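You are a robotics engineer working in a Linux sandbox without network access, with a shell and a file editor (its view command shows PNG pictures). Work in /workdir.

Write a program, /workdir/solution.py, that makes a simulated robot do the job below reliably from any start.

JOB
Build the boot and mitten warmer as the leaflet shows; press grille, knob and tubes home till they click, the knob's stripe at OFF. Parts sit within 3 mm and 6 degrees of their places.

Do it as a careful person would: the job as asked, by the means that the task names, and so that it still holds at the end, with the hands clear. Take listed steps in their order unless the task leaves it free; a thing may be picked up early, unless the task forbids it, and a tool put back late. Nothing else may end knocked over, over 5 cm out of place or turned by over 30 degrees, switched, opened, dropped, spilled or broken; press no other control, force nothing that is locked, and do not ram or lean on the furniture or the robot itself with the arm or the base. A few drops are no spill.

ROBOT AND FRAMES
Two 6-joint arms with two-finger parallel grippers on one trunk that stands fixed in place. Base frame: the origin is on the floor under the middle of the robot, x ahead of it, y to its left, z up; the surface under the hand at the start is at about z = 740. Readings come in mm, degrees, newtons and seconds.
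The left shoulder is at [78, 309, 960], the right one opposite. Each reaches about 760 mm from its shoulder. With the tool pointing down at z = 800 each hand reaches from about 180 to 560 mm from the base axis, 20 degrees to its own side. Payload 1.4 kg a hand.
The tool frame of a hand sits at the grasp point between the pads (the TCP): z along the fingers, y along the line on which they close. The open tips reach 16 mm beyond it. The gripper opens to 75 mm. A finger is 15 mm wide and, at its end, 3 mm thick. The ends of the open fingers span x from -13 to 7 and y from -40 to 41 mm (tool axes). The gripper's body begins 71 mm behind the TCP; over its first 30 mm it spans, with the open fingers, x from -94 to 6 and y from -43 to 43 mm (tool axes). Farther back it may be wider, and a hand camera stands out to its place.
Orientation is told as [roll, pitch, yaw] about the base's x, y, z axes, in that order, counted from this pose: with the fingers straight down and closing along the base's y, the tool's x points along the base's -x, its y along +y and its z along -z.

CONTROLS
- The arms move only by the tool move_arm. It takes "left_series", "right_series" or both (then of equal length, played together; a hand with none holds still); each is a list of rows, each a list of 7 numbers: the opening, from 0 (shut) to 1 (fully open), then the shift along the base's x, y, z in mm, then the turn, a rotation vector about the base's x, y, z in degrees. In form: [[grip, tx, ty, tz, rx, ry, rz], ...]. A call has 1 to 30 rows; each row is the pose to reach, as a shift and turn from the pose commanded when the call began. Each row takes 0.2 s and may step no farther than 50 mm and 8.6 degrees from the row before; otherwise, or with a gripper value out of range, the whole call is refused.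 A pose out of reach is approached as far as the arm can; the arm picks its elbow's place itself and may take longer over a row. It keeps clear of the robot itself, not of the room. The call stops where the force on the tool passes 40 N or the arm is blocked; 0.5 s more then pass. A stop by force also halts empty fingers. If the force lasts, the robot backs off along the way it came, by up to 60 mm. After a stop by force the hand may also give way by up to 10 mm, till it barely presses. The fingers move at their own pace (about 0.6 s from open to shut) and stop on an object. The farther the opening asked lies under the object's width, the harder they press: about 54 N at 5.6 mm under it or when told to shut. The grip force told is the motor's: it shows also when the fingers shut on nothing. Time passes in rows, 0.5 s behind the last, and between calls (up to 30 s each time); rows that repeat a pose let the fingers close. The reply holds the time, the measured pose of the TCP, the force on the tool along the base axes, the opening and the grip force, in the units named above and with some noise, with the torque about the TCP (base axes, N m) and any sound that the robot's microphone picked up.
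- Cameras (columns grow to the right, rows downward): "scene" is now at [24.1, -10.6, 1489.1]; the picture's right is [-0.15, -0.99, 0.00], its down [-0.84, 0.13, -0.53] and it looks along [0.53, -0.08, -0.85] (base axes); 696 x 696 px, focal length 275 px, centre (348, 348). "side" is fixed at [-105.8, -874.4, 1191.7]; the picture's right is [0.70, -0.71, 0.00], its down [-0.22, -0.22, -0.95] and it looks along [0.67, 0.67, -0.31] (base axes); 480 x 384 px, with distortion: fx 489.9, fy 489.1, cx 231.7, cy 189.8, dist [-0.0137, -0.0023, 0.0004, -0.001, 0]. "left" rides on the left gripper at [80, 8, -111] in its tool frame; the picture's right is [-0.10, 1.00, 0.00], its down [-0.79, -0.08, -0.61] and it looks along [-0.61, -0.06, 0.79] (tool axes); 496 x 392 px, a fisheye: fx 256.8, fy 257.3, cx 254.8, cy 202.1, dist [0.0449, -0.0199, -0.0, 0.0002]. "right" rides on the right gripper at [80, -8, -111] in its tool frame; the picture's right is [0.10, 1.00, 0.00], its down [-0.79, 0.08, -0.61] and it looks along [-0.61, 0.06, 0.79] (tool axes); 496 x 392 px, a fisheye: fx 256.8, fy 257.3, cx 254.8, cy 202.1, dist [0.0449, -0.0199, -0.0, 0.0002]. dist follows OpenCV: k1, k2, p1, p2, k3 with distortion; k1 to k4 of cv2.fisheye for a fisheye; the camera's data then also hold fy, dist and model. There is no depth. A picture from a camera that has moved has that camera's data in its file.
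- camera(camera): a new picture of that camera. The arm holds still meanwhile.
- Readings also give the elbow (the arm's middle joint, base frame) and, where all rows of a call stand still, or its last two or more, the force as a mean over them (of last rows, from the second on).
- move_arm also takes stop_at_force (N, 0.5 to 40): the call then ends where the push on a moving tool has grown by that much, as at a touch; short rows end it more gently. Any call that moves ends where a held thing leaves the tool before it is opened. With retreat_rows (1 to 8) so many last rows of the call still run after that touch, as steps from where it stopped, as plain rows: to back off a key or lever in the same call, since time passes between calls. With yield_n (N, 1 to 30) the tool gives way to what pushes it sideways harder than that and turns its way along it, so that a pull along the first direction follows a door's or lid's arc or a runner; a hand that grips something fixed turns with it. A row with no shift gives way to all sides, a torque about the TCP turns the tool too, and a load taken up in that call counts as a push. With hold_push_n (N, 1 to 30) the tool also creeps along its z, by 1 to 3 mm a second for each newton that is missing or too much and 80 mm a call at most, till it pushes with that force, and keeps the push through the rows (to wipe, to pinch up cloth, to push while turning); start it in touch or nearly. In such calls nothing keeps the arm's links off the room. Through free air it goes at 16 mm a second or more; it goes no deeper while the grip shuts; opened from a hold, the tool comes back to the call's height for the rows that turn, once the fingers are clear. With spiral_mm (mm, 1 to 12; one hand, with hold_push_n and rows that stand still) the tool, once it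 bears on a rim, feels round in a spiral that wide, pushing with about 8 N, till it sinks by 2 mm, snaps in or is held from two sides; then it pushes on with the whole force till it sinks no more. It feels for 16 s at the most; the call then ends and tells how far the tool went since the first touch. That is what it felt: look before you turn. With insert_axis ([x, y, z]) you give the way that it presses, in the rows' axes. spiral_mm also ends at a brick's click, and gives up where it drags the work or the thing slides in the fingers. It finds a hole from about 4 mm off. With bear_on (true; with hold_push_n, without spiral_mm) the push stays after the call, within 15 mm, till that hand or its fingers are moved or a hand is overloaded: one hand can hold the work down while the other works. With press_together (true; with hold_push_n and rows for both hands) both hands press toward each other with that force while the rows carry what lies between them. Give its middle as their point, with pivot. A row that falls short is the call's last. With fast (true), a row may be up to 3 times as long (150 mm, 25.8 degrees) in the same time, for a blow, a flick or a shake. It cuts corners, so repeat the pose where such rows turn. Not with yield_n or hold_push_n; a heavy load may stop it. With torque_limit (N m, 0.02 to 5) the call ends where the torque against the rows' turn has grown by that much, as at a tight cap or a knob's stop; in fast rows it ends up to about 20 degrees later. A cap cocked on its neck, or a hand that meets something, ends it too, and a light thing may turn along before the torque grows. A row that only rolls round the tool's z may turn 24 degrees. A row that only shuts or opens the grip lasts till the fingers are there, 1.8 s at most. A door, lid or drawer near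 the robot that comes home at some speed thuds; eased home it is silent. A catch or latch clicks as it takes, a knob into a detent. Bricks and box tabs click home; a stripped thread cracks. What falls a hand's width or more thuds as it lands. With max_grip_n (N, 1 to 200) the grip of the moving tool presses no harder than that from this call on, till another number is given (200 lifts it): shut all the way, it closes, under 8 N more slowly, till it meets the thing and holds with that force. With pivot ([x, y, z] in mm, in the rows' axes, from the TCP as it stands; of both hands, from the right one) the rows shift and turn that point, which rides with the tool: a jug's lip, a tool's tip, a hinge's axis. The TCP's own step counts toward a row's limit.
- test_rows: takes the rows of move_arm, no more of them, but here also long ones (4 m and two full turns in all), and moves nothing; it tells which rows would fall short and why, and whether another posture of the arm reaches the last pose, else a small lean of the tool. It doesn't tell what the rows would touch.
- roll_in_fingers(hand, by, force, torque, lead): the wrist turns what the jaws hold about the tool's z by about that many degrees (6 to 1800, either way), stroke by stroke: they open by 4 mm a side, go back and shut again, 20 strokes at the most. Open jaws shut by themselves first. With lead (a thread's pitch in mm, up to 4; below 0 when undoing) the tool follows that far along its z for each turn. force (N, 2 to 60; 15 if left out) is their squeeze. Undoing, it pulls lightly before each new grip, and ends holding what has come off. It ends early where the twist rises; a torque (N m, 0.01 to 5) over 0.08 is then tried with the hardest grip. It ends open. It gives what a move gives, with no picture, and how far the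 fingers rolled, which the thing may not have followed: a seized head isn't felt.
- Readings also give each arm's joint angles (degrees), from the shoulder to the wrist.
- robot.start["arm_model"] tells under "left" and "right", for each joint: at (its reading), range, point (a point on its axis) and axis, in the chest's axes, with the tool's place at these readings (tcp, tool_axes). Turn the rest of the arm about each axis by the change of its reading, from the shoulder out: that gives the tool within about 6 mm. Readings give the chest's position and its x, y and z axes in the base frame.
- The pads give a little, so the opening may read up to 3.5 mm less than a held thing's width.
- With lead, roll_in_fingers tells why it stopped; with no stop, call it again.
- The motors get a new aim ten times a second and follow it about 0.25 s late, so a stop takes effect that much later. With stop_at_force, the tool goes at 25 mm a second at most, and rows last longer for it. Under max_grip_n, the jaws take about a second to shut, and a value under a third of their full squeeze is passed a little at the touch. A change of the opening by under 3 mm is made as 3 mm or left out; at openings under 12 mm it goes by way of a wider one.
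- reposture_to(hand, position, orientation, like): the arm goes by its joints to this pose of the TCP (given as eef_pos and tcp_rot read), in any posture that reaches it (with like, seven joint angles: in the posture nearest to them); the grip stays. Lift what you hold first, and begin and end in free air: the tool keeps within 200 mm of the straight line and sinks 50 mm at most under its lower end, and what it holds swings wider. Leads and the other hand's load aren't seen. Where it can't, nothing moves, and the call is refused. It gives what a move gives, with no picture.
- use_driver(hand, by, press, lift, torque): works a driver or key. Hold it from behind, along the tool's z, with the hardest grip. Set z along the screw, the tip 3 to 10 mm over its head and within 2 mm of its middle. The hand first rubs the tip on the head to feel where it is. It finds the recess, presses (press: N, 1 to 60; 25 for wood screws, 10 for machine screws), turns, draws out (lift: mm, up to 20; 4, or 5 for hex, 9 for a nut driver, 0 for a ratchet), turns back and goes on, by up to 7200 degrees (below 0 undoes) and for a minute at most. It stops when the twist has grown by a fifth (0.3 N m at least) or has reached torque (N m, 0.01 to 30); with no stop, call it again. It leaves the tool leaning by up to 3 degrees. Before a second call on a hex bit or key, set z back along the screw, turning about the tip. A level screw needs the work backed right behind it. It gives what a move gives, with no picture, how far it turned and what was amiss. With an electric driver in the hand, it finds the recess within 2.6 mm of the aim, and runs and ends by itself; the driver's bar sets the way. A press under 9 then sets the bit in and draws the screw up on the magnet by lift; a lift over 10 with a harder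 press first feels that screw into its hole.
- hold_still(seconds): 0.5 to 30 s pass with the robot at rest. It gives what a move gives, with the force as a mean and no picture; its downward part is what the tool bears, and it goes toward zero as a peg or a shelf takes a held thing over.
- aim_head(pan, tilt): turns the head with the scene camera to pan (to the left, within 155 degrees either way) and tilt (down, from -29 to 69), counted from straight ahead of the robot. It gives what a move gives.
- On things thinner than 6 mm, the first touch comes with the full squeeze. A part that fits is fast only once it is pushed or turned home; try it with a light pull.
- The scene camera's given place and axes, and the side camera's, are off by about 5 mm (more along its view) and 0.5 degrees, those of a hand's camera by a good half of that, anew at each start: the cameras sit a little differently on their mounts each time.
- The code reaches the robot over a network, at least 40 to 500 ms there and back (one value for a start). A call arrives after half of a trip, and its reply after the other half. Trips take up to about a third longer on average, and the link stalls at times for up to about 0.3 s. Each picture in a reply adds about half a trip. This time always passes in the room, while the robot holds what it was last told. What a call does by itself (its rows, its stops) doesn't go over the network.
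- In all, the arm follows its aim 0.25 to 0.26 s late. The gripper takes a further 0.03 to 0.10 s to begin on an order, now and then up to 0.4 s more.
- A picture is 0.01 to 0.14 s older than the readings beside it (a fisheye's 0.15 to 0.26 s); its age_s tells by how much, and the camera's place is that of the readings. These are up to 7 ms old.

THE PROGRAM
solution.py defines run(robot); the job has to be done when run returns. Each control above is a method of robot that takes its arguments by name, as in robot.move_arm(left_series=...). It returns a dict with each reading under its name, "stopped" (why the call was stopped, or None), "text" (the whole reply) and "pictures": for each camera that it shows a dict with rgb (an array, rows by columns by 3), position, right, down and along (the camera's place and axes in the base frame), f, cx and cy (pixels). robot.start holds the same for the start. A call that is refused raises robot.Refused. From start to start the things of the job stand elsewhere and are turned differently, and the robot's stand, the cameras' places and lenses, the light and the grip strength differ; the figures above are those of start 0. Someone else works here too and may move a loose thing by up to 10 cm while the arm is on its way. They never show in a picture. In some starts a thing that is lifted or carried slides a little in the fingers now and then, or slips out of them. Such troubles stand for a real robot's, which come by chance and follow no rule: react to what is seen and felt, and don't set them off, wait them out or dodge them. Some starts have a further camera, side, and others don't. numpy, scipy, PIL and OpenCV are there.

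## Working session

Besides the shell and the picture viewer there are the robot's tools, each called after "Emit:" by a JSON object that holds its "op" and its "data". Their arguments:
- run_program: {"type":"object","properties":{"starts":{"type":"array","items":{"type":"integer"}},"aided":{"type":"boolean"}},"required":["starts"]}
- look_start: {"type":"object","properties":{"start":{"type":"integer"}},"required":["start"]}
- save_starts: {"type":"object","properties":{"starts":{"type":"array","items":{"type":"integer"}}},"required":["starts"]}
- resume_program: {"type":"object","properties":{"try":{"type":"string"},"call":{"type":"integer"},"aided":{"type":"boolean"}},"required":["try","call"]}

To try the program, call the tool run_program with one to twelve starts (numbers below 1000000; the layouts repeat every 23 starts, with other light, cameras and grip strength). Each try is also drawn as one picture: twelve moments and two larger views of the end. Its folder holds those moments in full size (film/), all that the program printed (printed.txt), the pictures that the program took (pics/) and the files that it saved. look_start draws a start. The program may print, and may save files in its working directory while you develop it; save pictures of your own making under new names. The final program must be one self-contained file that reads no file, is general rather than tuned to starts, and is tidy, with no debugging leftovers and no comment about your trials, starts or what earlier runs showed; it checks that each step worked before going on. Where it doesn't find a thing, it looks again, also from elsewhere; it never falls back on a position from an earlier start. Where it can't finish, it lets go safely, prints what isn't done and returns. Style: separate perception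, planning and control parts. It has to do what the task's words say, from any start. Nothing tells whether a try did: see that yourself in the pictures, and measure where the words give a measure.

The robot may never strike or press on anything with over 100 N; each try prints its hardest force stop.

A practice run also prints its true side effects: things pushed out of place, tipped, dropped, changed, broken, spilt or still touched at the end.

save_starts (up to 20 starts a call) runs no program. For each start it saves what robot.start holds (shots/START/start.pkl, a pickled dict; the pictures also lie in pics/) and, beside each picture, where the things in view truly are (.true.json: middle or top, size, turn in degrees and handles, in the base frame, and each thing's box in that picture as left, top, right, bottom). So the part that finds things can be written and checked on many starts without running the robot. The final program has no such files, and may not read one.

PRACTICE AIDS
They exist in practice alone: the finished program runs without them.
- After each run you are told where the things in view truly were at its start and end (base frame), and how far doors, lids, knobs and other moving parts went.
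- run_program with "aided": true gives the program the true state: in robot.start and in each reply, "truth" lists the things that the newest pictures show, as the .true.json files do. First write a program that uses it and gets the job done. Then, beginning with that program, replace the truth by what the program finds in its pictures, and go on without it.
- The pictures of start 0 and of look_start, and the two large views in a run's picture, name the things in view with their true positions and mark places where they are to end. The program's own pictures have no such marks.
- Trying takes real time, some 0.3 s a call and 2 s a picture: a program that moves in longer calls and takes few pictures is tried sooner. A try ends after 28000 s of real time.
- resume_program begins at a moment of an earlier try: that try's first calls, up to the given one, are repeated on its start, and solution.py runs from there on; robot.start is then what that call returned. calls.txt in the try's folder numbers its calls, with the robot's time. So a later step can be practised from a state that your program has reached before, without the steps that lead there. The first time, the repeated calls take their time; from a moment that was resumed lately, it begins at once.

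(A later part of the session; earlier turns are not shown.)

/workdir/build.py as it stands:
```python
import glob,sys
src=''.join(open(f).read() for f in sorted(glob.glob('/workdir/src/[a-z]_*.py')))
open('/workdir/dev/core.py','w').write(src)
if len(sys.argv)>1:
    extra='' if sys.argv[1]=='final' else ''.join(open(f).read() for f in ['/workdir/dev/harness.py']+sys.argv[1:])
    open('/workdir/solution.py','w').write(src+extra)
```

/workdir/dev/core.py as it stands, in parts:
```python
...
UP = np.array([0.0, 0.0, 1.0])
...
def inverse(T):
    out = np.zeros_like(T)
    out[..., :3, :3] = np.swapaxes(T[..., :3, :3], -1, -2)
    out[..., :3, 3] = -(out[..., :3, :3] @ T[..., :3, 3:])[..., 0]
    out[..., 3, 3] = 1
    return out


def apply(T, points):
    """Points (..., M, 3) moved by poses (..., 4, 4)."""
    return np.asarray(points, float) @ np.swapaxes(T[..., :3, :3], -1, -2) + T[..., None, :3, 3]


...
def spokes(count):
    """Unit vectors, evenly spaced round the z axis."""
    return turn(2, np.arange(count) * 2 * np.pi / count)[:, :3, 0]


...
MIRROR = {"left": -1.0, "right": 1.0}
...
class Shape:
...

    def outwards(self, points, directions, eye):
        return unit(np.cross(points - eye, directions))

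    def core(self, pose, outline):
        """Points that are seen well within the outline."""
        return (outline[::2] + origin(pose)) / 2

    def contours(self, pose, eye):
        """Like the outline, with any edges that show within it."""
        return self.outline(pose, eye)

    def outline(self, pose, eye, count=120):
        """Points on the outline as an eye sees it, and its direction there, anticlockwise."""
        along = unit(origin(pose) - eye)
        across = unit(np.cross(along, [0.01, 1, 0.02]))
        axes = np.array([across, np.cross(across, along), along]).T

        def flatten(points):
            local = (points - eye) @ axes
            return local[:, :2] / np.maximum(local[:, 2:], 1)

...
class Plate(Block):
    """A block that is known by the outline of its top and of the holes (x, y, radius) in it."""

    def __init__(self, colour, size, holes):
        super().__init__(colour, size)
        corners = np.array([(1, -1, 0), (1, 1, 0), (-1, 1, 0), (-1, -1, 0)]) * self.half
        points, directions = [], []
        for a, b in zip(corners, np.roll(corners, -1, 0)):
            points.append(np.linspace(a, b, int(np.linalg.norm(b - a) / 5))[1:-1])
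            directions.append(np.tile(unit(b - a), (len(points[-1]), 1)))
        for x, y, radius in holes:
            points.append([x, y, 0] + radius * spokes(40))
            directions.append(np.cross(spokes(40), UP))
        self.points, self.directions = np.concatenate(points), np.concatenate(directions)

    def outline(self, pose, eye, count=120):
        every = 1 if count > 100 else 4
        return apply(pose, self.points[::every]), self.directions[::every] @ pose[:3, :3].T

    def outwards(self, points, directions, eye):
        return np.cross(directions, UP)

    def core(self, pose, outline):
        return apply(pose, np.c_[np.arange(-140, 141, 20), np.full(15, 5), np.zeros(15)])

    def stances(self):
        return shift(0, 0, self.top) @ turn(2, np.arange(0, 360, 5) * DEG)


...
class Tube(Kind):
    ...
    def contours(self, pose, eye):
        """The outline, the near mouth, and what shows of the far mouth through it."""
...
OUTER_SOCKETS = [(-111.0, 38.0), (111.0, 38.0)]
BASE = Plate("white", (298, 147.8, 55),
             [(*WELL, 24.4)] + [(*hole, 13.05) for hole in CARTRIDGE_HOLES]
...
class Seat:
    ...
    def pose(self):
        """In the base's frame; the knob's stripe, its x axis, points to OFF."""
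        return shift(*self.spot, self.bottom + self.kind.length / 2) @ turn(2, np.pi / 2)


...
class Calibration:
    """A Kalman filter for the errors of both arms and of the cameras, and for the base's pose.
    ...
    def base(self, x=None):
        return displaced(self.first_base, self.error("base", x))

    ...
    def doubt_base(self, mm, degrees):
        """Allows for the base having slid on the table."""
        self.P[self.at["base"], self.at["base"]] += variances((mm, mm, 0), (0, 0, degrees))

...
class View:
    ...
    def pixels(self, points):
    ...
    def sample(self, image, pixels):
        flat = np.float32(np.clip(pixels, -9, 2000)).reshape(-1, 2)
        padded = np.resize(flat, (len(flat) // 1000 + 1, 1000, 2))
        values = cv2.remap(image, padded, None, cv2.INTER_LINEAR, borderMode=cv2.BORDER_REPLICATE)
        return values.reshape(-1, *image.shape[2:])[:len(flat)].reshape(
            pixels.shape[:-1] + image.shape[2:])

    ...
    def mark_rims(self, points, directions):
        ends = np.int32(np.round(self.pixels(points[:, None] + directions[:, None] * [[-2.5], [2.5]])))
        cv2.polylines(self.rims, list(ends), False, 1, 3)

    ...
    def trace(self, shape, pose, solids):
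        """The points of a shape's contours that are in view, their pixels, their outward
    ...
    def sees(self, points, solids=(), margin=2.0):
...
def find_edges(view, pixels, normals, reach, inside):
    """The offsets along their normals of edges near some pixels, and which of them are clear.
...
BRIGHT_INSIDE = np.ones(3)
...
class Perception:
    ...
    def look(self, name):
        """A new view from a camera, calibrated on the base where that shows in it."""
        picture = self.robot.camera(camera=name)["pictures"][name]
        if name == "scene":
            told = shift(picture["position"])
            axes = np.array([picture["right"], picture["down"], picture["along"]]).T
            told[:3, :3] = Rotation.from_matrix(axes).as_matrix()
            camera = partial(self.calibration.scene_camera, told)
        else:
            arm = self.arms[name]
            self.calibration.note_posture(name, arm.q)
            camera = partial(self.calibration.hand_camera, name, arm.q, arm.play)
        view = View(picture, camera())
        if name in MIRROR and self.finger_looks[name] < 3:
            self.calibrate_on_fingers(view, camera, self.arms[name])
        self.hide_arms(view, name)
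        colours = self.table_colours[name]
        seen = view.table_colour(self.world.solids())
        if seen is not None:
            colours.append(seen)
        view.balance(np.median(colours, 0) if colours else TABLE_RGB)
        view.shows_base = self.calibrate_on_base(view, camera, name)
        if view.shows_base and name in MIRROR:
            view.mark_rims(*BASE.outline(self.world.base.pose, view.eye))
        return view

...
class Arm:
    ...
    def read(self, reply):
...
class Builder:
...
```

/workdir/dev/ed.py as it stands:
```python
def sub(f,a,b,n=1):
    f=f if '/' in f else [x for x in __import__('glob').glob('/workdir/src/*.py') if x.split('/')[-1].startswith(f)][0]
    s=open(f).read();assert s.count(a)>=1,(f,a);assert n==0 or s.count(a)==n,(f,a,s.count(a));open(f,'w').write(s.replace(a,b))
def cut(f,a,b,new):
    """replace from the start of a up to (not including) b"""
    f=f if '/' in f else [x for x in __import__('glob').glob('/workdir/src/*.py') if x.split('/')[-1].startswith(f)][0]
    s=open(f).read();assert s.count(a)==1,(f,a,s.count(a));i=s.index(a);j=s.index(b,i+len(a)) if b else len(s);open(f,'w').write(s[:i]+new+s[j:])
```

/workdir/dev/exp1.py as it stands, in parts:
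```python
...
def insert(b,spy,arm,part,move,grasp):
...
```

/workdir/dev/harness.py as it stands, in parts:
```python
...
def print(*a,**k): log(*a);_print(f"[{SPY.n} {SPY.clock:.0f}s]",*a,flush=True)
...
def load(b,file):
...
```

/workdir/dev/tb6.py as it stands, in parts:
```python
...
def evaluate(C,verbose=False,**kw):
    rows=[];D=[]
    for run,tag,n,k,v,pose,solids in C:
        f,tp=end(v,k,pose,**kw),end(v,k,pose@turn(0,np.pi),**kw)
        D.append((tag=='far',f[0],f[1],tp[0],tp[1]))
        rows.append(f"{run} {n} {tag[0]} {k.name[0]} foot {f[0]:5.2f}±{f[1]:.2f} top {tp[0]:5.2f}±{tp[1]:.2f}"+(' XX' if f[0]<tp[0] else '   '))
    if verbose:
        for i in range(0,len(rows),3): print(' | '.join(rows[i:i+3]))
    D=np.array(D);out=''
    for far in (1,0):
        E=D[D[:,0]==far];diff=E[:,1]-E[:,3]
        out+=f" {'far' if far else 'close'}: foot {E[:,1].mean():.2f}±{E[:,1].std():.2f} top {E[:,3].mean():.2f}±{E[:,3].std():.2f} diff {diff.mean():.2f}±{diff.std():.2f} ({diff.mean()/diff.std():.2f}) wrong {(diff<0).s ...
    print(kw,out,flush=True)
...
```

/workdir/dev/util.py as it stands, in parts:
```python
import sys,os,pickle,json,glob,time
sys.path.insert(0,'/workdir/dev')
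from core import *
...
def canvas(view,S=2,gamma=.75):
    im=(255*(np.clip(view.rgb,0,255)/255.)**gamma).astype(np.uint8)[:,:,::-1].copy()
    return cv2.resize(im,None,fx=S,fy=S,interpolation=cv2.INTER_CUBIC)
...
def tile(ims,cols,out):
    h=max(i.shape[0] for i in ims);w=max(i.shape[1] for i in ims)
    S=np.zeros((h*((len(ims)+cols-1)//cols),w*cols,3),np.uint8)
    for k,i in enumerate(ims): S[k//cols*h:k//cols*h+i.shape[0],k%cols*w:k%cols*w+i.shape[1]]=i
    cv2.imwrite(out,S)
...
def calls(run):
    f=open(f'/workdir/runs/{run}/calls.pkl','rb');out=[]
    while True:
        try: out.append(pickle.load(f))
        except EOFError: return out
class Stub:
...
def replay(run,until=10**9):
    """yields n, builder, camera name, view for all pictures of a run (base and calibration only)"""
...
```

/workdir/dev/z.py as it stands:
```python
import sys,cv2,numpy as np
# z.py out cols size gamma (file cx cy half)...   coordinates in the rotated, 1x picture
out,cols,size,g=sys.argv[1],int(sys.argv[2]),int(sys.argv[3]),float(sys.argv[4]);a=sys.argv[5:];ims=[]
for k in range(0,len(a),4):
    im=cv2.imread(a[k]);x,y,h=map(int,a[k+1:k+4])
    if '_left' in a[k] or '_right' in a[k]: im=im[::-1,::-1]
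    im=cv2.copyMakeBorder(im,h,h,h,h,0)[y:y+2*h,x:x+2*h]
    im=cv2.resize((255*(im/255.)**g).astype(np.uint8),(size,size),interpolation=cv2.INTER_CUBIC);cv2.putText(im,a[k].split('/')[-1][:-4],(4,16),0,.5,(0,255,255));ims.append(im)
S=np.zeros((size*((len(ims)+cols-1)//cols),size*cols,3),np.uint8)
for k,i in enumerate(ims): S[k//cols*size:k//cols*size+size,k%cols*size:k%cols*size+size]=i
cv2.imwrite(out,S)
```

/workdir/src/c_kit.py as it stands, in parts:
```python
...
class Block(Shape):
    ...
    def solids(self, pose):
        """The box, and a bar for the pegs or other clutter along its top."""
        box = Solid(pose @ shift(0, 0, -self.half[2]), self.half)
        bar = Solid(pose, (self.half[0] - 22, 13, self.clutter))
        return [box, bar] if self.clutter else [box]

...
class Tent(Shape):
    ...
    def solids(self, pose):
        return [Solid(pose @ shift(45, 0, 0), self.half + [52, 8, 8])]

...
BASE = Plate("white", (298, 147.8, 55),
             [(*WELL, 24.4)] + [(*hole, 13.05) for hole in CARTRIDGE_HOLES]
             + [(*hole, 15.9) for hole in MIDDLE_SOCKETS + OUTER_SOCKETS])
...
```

```bash
cd /workdir && cat dev/sheet.py && python dev/sheet.py view/a.png 2 0.75 runs/019_start4/v337.jpg runs/019_start4/v344.jpg runs/019_start4/v260.jpg runs/019_start4/v356.jpg; cat runs/019_*/log.txt | grep "look: .* base True" | awk '{print $(NF-7), $(NF-5), $NF}' | sort -n | head -20 | tr '\n' ';'
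```

```text
import sys,cv2,numpy as np
# usage: sheet.py out cols scale files...
out,cols,sc=sys.argv[1],int(sys.argv[2]),float(sys.argv[3])
ims=[]
for f in sys.argv[4:]:
    im=cv2.imread(f)
    if im is None: continue
    if '_left' in f or '_right' in f: im=im[::-1,::-1]
    im=cv2.resize(im,None,fx=sc,fy=sc,interpolation=cv2.INTER_CUBIC if sc>1 else cv2.INTER_AREA)
    cv2.putText(im,f.split('/')[-1][:-4],(5,18),0,0.55,(0,255,255),1);ims.append(im)
h=max(i.shape[0] for i in ims);w=max(i.shape[1] for i in ims)
S=np.zeros((h*((len(ims)+cols-1)//cols),w*cols,3),np.uint8)
for k,i in enumerate(ims): S[k//cols*h:k//cols*h+i.shape[0],k%cols*w:k%cols*w+i.shape[1]]=i
cv2.imwrite(out,S)
0.60 0.37 4.9;0.63 0.36 3.2;0.63 0.48 11.7;0.65 0.46 7.6;0.66 0.31 9.4;0.74 0.51 6.3;0.80 0.29 2.9;0.83 0.35 3.5;0.84 0.42 1.8;0.85 0.42 1.2;0.85 0.55 2.6;0.86 0.13 4.2;0.86 0.30 2.6;0.89 0.86 2.0;0.90 0.26 2.9;0.90 0.27 2.6;0.90 0.35 1.7;0.90 0.65 3.5;0.92 0.33 4.1;0.92 0.56 1.6;[ WARN:0@0.040] global loadsave.cpp:275 findDecoder imread_('runs/019_start4/v260.jpg'): can't open/read file: check file path/integrity
```

View /workdir/view/a.png

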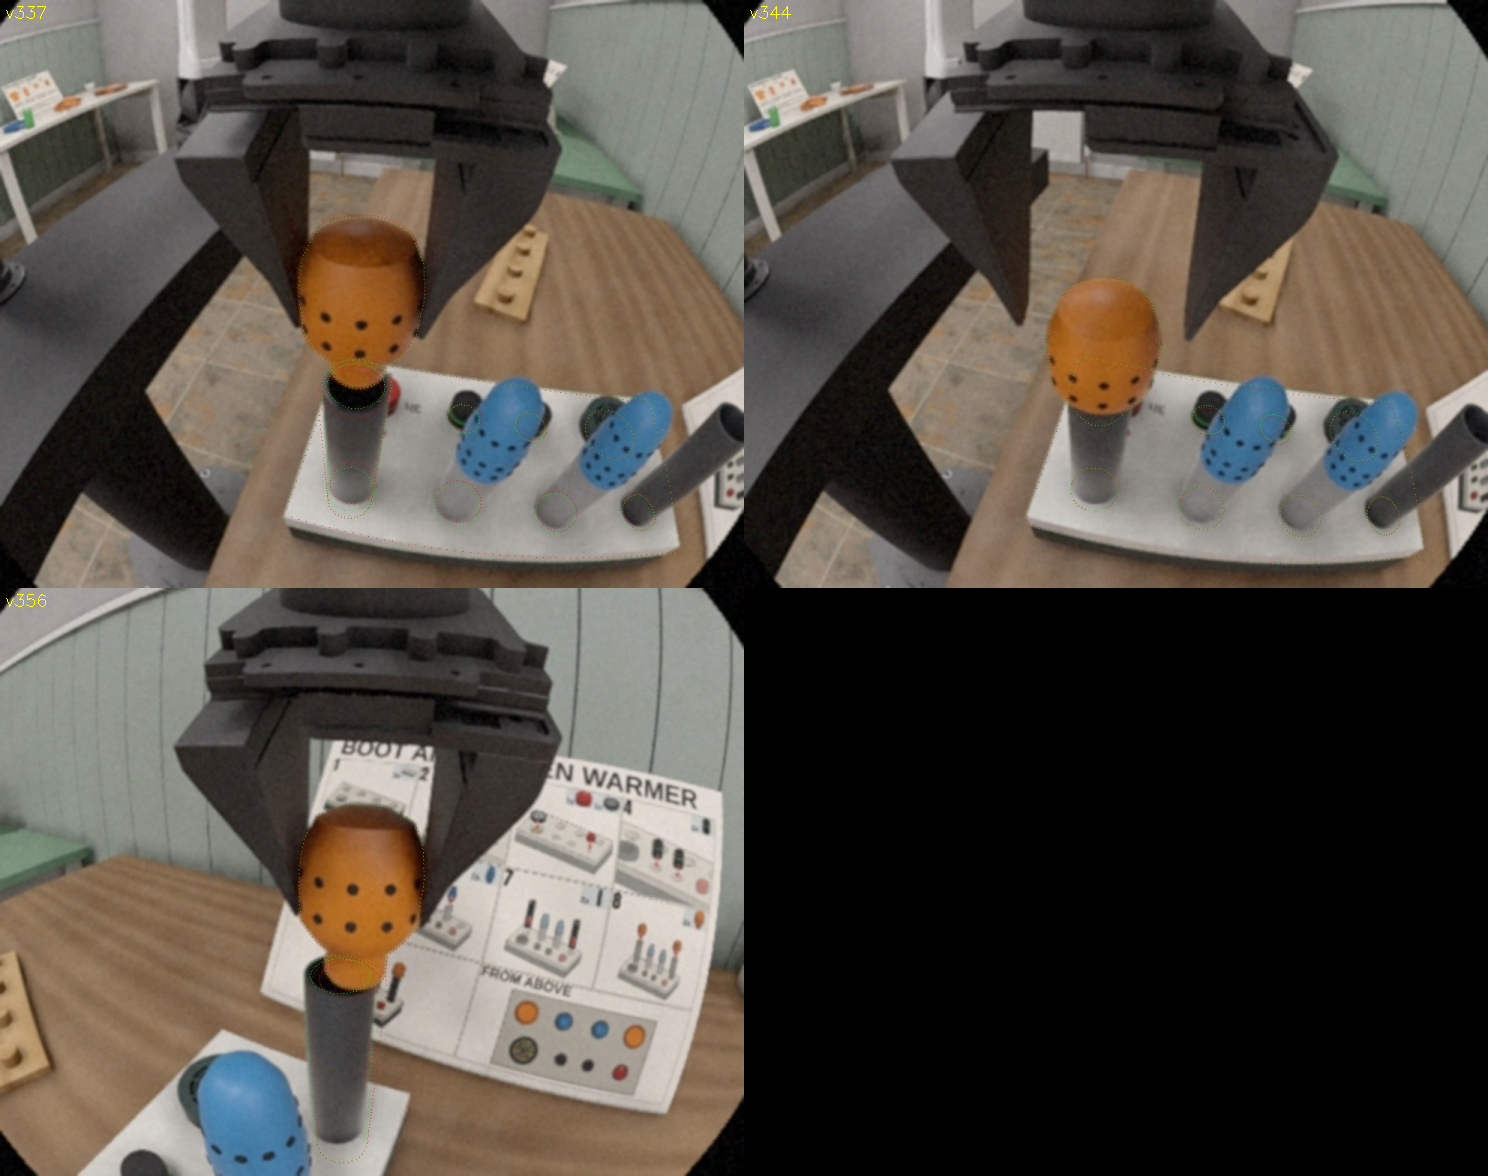

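```bash
cd /workdir && cat > dev/lid.py <<'EOF'
import sys;sys.path.insert(0,'/workdir/dev')
from util import *
np.set_printoptions(precision=0)
zs=np.arange(4,-22,-1.);print(zs)
for run in ('019_start4','019_start13','018_start25','018_start32'):
  for n,b,cam,v in replay(run,100):
    if cam=='scene' or not v.shows_base or n<8: continue
    T=b.world.base.pose;e=apply(inverse(T),[v.eye])[0]
    for ax,sg in itertools.product((0,1),(-1,1)):
        out=sg*e[ax]-BASE.half[ax]
        if out<0.45*e[2] : continue
        t=np.linspace(-.9,.9,30)*BASE.half[1-ax];P=np.zeros((len(zs),30,3));P[...,ax]=sg*BASE.half[ax];P[...,1-ax]=t;P[...,2]=zs[:,None]
        W=apply(T,P.reshape(-1,3));ok=v.sees(W).reshape(len(zs),30).all(0)
        if ok.sum()<8: continue
        print(run[-2:],n,ax,'%.0f/%.0f'%(out,e[2]),np.median(v.sample(v.rgb,v.pixels(W)).mean(-1).reshape(len(zs),30)[:,ok],1))
EOF
python dev/lid.py | head -40
```

```text
[  4.   3.   2.   1.   0.  -1.  -2.  -3.  -4.  -5.  -6.  -7.  -8.  -9. -10. -11. -12. -13. -14. -15. -16. -17. -18. -19. -20. -21.]
t4 9 1 252/94 [207. 210. 210. 196. 165. 130. 112. 108. 109. 109. 110. 110. 110. 110. 110. 111. 110. 110. 109. 108. 108. 108. 106.  97.  74.  43.]
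t4 11 0 130/179 [212. 212. 210. 201. 187. 172. 163. 161. 161. 161. 161. 161. 161. 161. 160. 160. 159. 159. 159. 160. 159. 157. 149. 128. 101.  74.]
t4 15 1 159/186 [185. 183. 179. 172. 158. 143. 132. 129. 130. 131. 130. 130. 128. 131. 131. 131. 130. 129. 127. 128. 127. 125. 120. 107.  88.  67.]
t4 26 1 82/108 [212. 212. 213. 205. 173. 139. 132. 133. 133. 133. 133. 132. 132. 132. 133. 133. 132. 131. 130. 130. 129. 128. 126. 113.  80.  52.]
t4 33 1 84/102 [213. 213. 213. 206. 168. 136. 132. 133. 132. 133. 133. 133. 133. 132. 133. 133. 133. 131. 130. 129. 128. 127. 124. 109.  77.  50.]
t4 58 1 237/90 [192. 192. 191. 182. 159. 136. 120. 117. 117. 117. 118. 118. 118. 118. 119. 120. 118. 116. 116. 116. 115. 113. 111. 101.  76.  50.]
13 11 0 112/91 [198. 198. 196. 183. 159. 134. 125. 123. 123. 123. 123. 123. 123. 123. 122. 122. 121. 120. 119. 118. 116. 116. 111.  94.  67.  41.]
13 11 1 101/91 [187. 188. 187. 180. 167. 153. 144. 141. 141. 141. 141. 141. 141. 142. 142. 141. 142. 143. 143. 142. 141. 140. 137. 125. 100.  75.]
13 13 0 135/158 [214. 214. 210. 195. 168. 141. 127. 125. 125. 125. 125. 124. 124. 124. 124. 123. 122. 121. 120. 119. 118. 116. 110.  97.  76.  55.]
13 34 0 175/202 [206. 204. 198. 182. 158. 135. 121. 114. 112. 112. 112. 113. 112. 112. 112. 112. 111. 111. 110. 109. 109. 106. 100.  86.  68.  49.]
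13 59 0 127/145 [202. 200. 198. 190. 178. 166. 159. 157. 157. 157. 157. 157. 156. 156. 155. 154. 153. 152. 151. 148. 146. 139. 126. 103.  76.  53.]
13 63 1 181/176 [186. 187. 185. 181. 175. 167. 161. 159. 159. 159. 159. 158. 158. 158. 158. 157. 157. 157. 157. 157. 156. 154. 146. 132. 110.  86.]
13 68 1 115/109 [212. 211. 207. 201. 191. 181. 174. 169. 168. 168. 168. 168. 168. 168. 168. 168. 168. 168. 168. 167. 165. 161. 153. 137. 116.  93.]
13 86 0 109/170 [166. 166. 165. 162. 157. 152. 148. 145. 145. 144. 144. 144. 144. 143. 143. 142. 141. 141. 140. 139. 138. 134. 125. 113.  94.  74.]
25 18 1 167/125 [203. 203. 199. 188. 166. 137. 121. 116. 114. 114. 114. 114. 115. 114. 114. 113. 113. 113. 113. 113. 112. 110. 106.  94.  74.  53.]
32 11 1 211/80 [238. 238. 238. 232. 213. 196. 188. 187. 187. 187. 187. 187. 187. 187. 187. 186. 186. 186. 186. 185. 183. 184. 181. 160. 124.  88.]
32 15 1 178/178 [203. 203. 202. 197. 190. 181. 176. 175. 175. 175. 175. 175. 176. 176. 176. 175. 174. 174. 174. 174. 174. 172. 165. 146. 115.  85.]
32 35 0 213/204 [218. 217. 212. 194. 167. 140. 127. 121. 121. 121. 121. 122. 122. 121. 121. 120. 119. 119. 118. 117. 116. 112. 103.  86.  64.  44.]
```

```bash
cd /workdir && cp dev/core.py dev/core_old.py && python - <<'EOF'
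import sys;sys.path.insert(0,'/workdir/dev')
from ed import *
sub('c','''    """A block that is known by the outline of its top and of the holes (x, y, radius) in it."""

    def __init__(self, colour, size, holes):
        super().__init__(colour, size)
''','''    """A block that is known by the outline of its lid and of the holes (x, y, radius) in it."""

    def __init__(self, colour, size, lid, holes):
        super().__init__(colour, size)
        self.lid = lid
''')
sub('c','''        for x, y, radius in holes:
            points.append([x, y, 0] + radius * spokes(40))
''','''        self.outer_count = sum(map(len, points))
        for x, y, radius in holes:
            points.append([x, y, 0] + radius * spokes(40))
''')
sub('c','''    def outwards(self, points, directions, eye):
        return np.cross(directions, UP)
''','''    def contours(self, pose, eye):
        """Where the lid's side shows, its lower edge counts; the upper one only if well apart."""
        way = apply(inverse(pose), [eye]) - self.points
        ahead = (way * np.cross(self.directions, UP)).sum(1)
        lower = (ahead > 0) & (np.arange(len(way)) < self.outer_count)
        upper = ~lower | (self.lid * ahead > 0.05 * (way ** 2).sum(1))
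        points = np.r_[self.points[upper], self.points[lower] - self.lid * UP]
        directions = np.r_[self.directions[upper], self.directions[lower]]
        return apply(pose, points), directions @ pose[:3, :3].T

    def outwards(self, points, directions, eye):
        return np.cross(directions, UP)
''')
sub('c','Plate("white", (298, 147.8, 55),','Plate("white", (298, 147.8, 55), 20,')
sub('f',"view.mark_rims(*BASE.outline(","view.mark_rims(*BASE.contours(")
EOF
python build.py; cat > dev/rb.py <<'EOF'
import sys,os;sys.path.insert(0,'/workdir/dev')
if os.environ.get('OLD'):
    import core_old;sys.modules['core']=core_old
import core
from util import *
def loadstate(f):
    class U(pickle.Unpickler):
        def persistent_load(s,k): return getattr(core,k,None)
    return U(open(f,'rb')).load()
def full(run):
    """replay with the parts as they were believed to be"""
    S={int(f.split('state')[-1][:-4]):f for f in glob.glob(f'/workdir/runs/{run}/state*.pkl')}
    C=calls(run);r=Stub();r.start=C[0][2];b=Builder(r)
    for n,(name,kw,rep) in enumerate(C[1:],1):
        if name=='camera':
            r.reply=rep;v=b.eyes.look(kw['camera']);yield n,b,kw['camera'],v,rep
        elif isinstance(rep,dict):
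            for s in MIRROR:
                if s+'_series' in kw or kw.get('hand')==s: b.arms[s].read(rep)
            if rep.get('heard'): b.calibration.doubt_base(1,.3)
        if n in S and b.world.base.pose is not None:
            w=loadstate(S[n])['world'];D=b.world.base.pose@inverse(w.base.pose)
            for p in w.parts+w.fixtures:
                if p.pose is not None: p.pose=D@p.pose
            b.world.parts,b.world.fixtures=w.parts,w.fixtures
if __name__=='__main__':
    L=[];inner=core.fit_pose
    def fp(views,shape,*a,**k):
        f=inner(views,shape,*a,**k)
        if shape is BASE: L.append(f)
        return f
    core.fit_pose=fp;su=Calibration.surprise;SU=[]
    Calibration.surprise=lambda s,*a:SU.append(su(s,*a)) or SU[-1]
    for run in sys.argv[1:]:
        rows=[]
        for n,b,cam,v,rep in full(run):
            if L: rows.append((n,v.shows_base,L[-1].support,L[-1].visible,SU[-1] if SU else 0))
            L.clear();SU.clear()
        R=np.array(rows,float);print(run,len(R),'sup %.3f surprise %.2f'%(R[:,2].mean(),R[:,4].mean()),' '.join(f"[{r[0]} {'' if r[1] else 'X '}{r[2]:.2f} v{r[3]:.2f} s{r[4]:.1f}]" for r in rows if r[2]<.8 or r[4]>4.5),flush=True)
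EOF
R="019_start4 019_start13 017_start4 017_start8 018_start39"; (OLD=1 python dev/rb.py $R > /tmp/o.txt 2>&1 &) ; python dev/rb.py $R; sleep 3; echo; cat /tmp/o.txt
```

```text
019_start4 46 sup 0.880 surprise 2.21 [15 0.67 v0.42 s0.7] [84 0.73 v0.32 s1.8] [96 0.81 v0.20 s7.0] [103 0.76 v0.25 s2.7] [115 0.93 v0.62 s5.1] [242 0.77 v0.27 s1.3] [252 0.77 v0.23 s1.9] [274 0.63 v0.29 s4.4] [282 0.62 v0.29 s1.4] [313 0.79 v0.26 s1.7] [323 0.74 v0.24 s4.2]
019_start13 45 sup 0.894 surprise 2.00 [86 0.70 v0.53 s3.1] [209 0.76 v0.55 s0.8] [222 0.70 v0.51 s2.1] [229 0.77 v0.54 s2.4] [267 0.65 v0.27 s2.9] [275 0.79 v0.38 s2.2] [313 0.67 v0.36 s4.9] [321 0.71 v0.46 s2.3]
017_start4 48 sup 0.902 surprise 2.10 [15 0.63 v0.44 s1.8] [75 0.78 v0.31 s1.8] [84 0.73 v0.32 s1.8] [125 0.78 v0.69 s4.2] [162 0.79 v0.73 s3.6] [167 0.62 v0.69 s1.8] [333 0.78 v0.69 s1.4] [355 0.76 v0.75 s1.5]
017_start8 55 sup 0.908 surprise 2.18 [45 0.73 v0.74 s2.7] [53 0.75 v0.76 s1.9] [106 0.91 v0.45 s4.7] [147 0.62 v0.66 s2.6] [158 0.69 v0.60 s1.7] [216 0.77 v0.67 s5.1] [356 0.77 v0.61 s1.5]
018_start39 9 sup 0.923 surprise 2.52 [13 X 0.42 v0.95 s0.0] [19 0.98 v0.95 s4.9]

019_start4 46 sup 0.867 surprise 2.44 [15 0.65 v0.42 s0.8] [84 0.71 v0.32 s1.7] [242 0.72 v0.25 s2.6] [274 0.65 v0.28 s4.7] [282 0.64 v0.27 s1.9] [323 0.75 v0.25 s4.2] [337 0.65 v0.45 s12.9] [344 0.62 v0.49 s7.8] [365 0.89 v0.28 s5.9]
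019_start13 45 sup 0.873 surprise 2.44 [86 0.69 v0.53 s3.1] [105 0.73 v0.52 s6.6] [108 0.60 v0.37 s5.4] [112 0.65 v0.36 s3.1] [200 0.82 v0.54 s4.6] [209 0.75 v0.55 s1.6] [222 0.69 v0.51 s2.7] [229 0.77 v0.54 s2.8] [243 0.80 v0.29 s3.3] [267 0.69 v0.30 s2.7] [275 0.72 v0.27 s2.0] [313 0.67 v0.35 s4.8] [321 0.71 v0.46 s2.3]
017_start4 48 sup 0.892 surprise 2.14 [15 0.61 v0.43 s1.6] [75 0.67 v0.29 s1.8] [84 0.63 v0.31 s2.5] [125 0.78 v0.69 s4.2] [162 0.79 v0.73 s3.9] [167 0.62 v0.69 s1.6] [333 0.78 v0.69 s1.3] [355 0.77 v0.76 s1.5]
017_start8 55 sup 0.892 surprise 2.78 [45 0.73 v0.75 s2.3] [53 0.75 v0.76 s2.0] [62 0.88 v0.91 s5.5] [106 0.91 v0.45 s5.4] [122 0.58 v0.44 s8.5] [125 0.82 v0.65 s5.7] [147 0.59 v0.67 s4.4] [158 0.69 v0.60 s1.8] [216 0.77 v0.68 s5.9] [356 0.77 v0.60 s1.3]
018_start39 10 sup 0.876 surprise 5.55 [13 0.51 v0.90 s17.3] [15 0.95 v0.91 s10.0] [17 0.99 v0.71 s5.8] [19 0.98 v0.92 s7.2] [21 1.00 v0.34 s5.6] [29 X 0.37 v0.26 s0.0]
```

```bash
cd /workdir && cat > dev/rb2.py <<'EOF'
from rb import *
want={}
for a in sys.argv[1:]:
    r,n=a.split(':');want[r]=list(map(int,n.split(',')))
ims=[]
for run,ns in want.items():
    for n,b,cam,v,rep in full(run):
        if n in ns:
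            im=canvas(v,1,.9);S=b.world.solids([b.world.base]);P,px,nr,_=v.trace(BASE,b.world.base.pose,S)
            off,clear=find_edges(v,px,nr,2,BRIGHT_INSIDE)
            for u,o,c in zip(px,off,clear): cv2.circle(im,tuple(int(round(x)) for x in u),1,(0,200,0) if c and abs(o)<.9 else (255,0,0) if c else (0,0,255),-1)
            im=im[::-1,::-1].copy();cv2.putText(im,f'{run} {n}',(3,14),0,.5,(0,255,255));ims.append(im)
        if n>max(ns): break
tile(ims,3,'/workdir/view/a.png')
EOF
python dev/rb2.py 019_start4:15,96,274,282 019_start13:86,267,313 017_start8:147 018_start39:13
```

```text
(no output)
```

View /workdir/view/a.png

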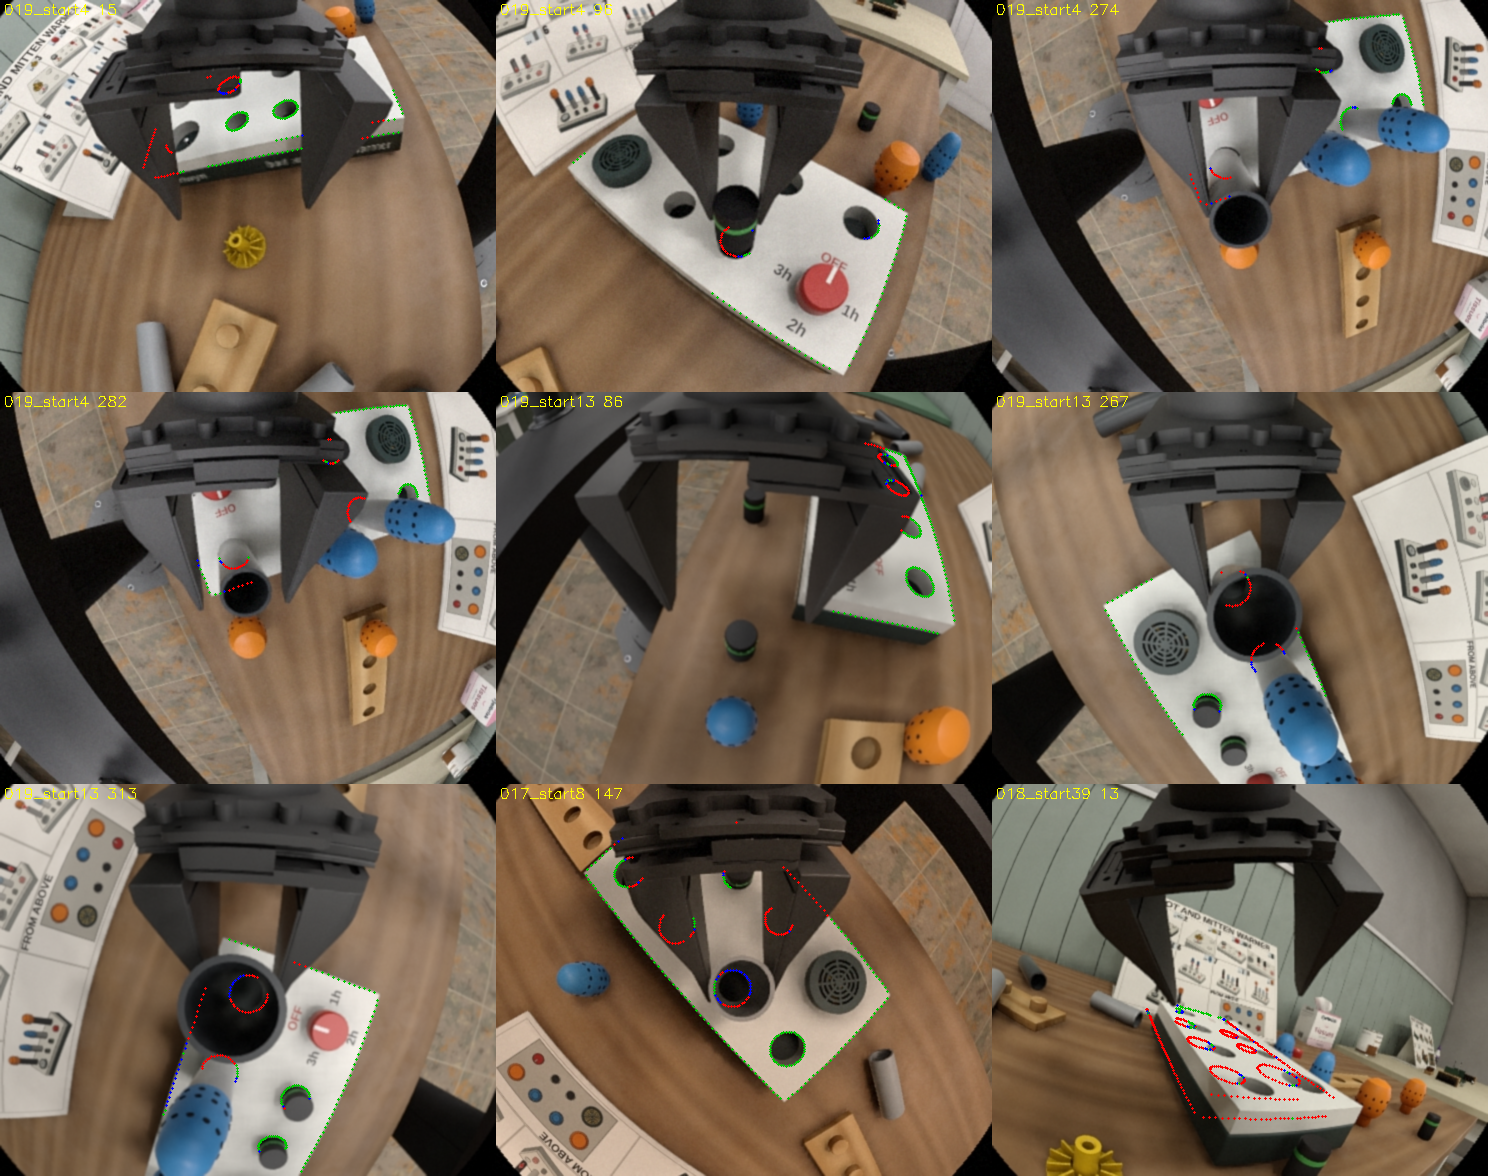

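```bash
cd /workdir && sed -i "s/b.arms\[s\].read(rep)$/b.arms[s].read(rep);b.arms[s].command=b.arms[s].q/" dev/rb.py dev/util.py; grep -B4 -A6 "measure: .* False sup" runs/019_start13/log.txt | cut -c1-170 | head -40; grep -h "find:" runs/019_*/log.txt | cut -c1-150; grep -h "supply" runs/019_start13/log.txt | awk '{printf "%s %s; ", $2, $5}'
```

```text
[128   298]  find_foot 
[128   298]   weigh_ends: -0.9 
[130   304]   look: left base False  
[130   304]   measure: short tube True sup 0.93 vis 0.83 moved 4.3mm 1.5d [577.6  97.6 754.3] lean 90 ERR [-0.2 -4.6 -1.7] tilt est 90 true 90 
[130   304]   measure: short tube False sup 0.93 vis 0.83 moved 4.3mm 1.5d [592.4 234.8 754.9] lean 92 ERR [-1.1 -0.5 -1.1] tilt est 88 true 90 
[130   304]   measure: board False  [504.1 229.6 755. ] lean 0  
[130   304]   weigh_ends: 16.2 
[130   304]  find_foot: odds 17.1 axis [-0.4 -0.9  0. ] 
[130   304]  next_move: short tube left cost 12.3 sure True from [578.  98. 754.] lean 8 roll -8 to [340. 200. 756.] lean 0 hold 0 open 44 
[133   312]  look: left base False  
[133   312]  measure: short tube True sup 0.79 vis 1.00 moved 2.7mm 2.6d [578.2  99.5 756.2] lean 87 ERR [ 0.4 -2.7  0.2] tilt est 87 true 90 
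--
[254   609]  find_foot 
[254   609]   weigh_ends: 3.4 
[256   615]   look: left base False  
[256   615]   measure: long tube True sup 0.97 vis 1.00 moved 3.8mm 0.7d [583.9 360.  757.8] lean 90 ERR [ 1.7 -1.8  1.8] tilt est 90 true 90 
[256   615]   measure: long tube False sup 0.97 vis 1.00 moved 3.8mm 0.7d [512.  271.7 767.7] lean 90 ERR [-0.1 -0.2 -0.3] tilt est 90 true 90 
[256   615]   measure: board False  [497.1 231.8 750.9] lean 2  
[256   615]   weigh_ends: 19.2 
[256   615]  find_foot: odds 22.6 axis [-0.4  0.9  0. ] 
[256   615]  next_move: long tube left cost 3.5 sure True from [584. 360. 758.] lean 48 roll -0 to (-111.0, 38.0) lean 42 hold 0 open 44 
[259   622]  look: left base False  
[259   622]  measure: long tube True sup 0.86 vis 1.00 moved 3.0mm 0.8d [581.7 361.7 758.9] lean 90 ERR [-0.4 -0.   2.9] tilt est 90 true 90 
--
[298   716]  next_move: long tube right cost 3.8 sure True from [381. 200. 756.] lean 48 roll 0 to (111.0, 38.0) lean 42 hold 0 open 44 
[299   723]  route: right 116 min gap 41 
[301   728]  look: right base False  
[301   728]  measure: long tube True sup 1.00 vis 1.00 moved 4.7mm 1.9d [377.5 203.1 758.1] lean 88 ERR [-2.3  1.4  2.1] tilt est 88 true 90 
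[301   728]  measure: board False sup 0.44 vis 0.88 moved 5.7mm 1.3d [504.5 231.6 748.1] lean 1  
[301   728]  next_move: long tube right cost 3.2 sure True from [377. 203. 758.] lean 52 roll -0 to (111.0, 38.0) lean 36 hold 0 open 44 
[304   735]  look: right base False  
[304   735]  measure: long tube True sup 0.80 vis 1.00 moved 2.1mm 2.2d [379.3 202.2 757.9] lean 90 ERR [-0.5  0.4  1.9] tilt est 90 true 90 
[307   743]  grip: width 30.6 at [ 1.  -0.   8.1] ax 35.9 -0.0 
[309   745]  look: right base False  
[309   745]  measure_held: sup 0.87 vis 0.79 moved 1.8mm 0.2d at [ 0.3 -0.3  9.6] ax 36.0 0.0 ERR [-0.   1.2  1.4] tilt est 89 true 89 
--
[321   773] supply ======== boot nozzle (real 1005s, 83 pics)
[321   773]  next_move: boot nozzle right cost 2.2 sure True from [ 586. -409.  775.] lean 25 roll -0 to (111.0, 38.0) lean 25 hold -0 open 57 
[323   778]  look: right base False  
[323   778]  measure: boot nozzle True sup 0.82 vis 1.00 moved 0.5mm 0.2d [ 585.6 -409.   775. ] lean 0 ERR [1.2 1.5 1. ] tilt est 0 true 0 
[125   278]  find: board [520.8 362.3 752. ] lean 0  
3 ========; 32 ========; 52 ========; 84 ========; 237] cartridge; 286] short; 337] short; 392] short; 438] short; 494] mitten; 539] mitten; 594] long; 658] long; 716] long; 773] boot; 814] boot; 
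```

```bash
cd /workdir && grep -n "board\|rack" runs/019_start13/log.txt | cut -c1-130 | head -30; python dev/sheet.py view/a.png 2 0.75 runs/019_start13/v128.jpg runs/019_start13/v301.jpg; python dev/z.py view/b.png 1 700 0.8 runs/019_start13/v003.jpg 880 850 160 2>/dev/null; ls runs/019_start13/v00*
```

```text
15:[ 15    43]  measure: board False  [503.8 228.2 751.9] lean 0  
36:[ 34    86]  measure: board True sup 0.52 vis 0.76 moved 5.8mm 0.1d [506.3 233.5 751.9] lean 0  
68:[ 65   161]  measure: rack True sup 0.98 vis 0.76 moved 7.4mm 0.3d [ 478.1 -413.5  757.4] lean 0  
93:[ 86   202]  measure: rack False  [ 478.1 -413.5  757.4] lean 0  
136:[128   298]  measure: board True sup 0.64 vis 0.78 moved 5.5mm 0.1d [504.1 229.6 755. ] lean 0  
142:[130   304]   measure: board False  [504.1 229.6 755. ] lean 0  
186:[170   401]  measure: board True sup 0.83 vis 0.62 moved 6.0mm 0.1d [500.6 231.2 750.5] lean 0  
193:[172   405]   measure: board False  [500.6 231.2 750.5] lean 0  
233:[212   505]  measure: rack True sup 0.87 vis 0.58 moved 5.3mm 0.1d [ 482.7 -415.3  759.3] lean 0  
256:[232   549]  measure: rack True sup 0.90 vis 0.57 moved 10.2mm 0.4d [ 483.6 -410.6  768.3] lean 0  
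281:[254   609]  measure: board True sup 0.66 vis 0.37 moved 3.5mm 1.8d [497.1 231.8 750.9] lean 2  
287:[256   615]   measure: board False  [497.1 231.8 750.9] lean 2  
314:[278   671]  measure: board True sup 0.67 vis 0.43 moved 5.7mm 1.1d [502.9 231.4 750.6] lean 2  
319:[280   674]   measure: board False  [502.9 231.4 750.6] lean 2  
326:[284   688]  measure: board True sup 0.67 vis 0.88 moved 3.0mm 0.7d [504.5 231.6 748.1] lean 1  
342:[301   728]  measure: board False sup 0.44 vis 0.88 moved 5.7mm 1.3d [504.5 231.6 748.1] lean 1  
368:[323   778]  measure: rack True sup 1.00 vis 0.47 moved 2.8mm 1.1d [ 481.  -410.7  767.5] lean 1  
389:[342   820]  measure: rack True sup 0.98 vis 0.48 moved 8.7mm 1.2d [ 480.1 -412.7  759. ] lean 1  
runs/019_start13/v003.jpg
runs/019_start13/v005.jpg
runs/019_start13/v007.jpg
runs/019_start13/v009.jpg
```

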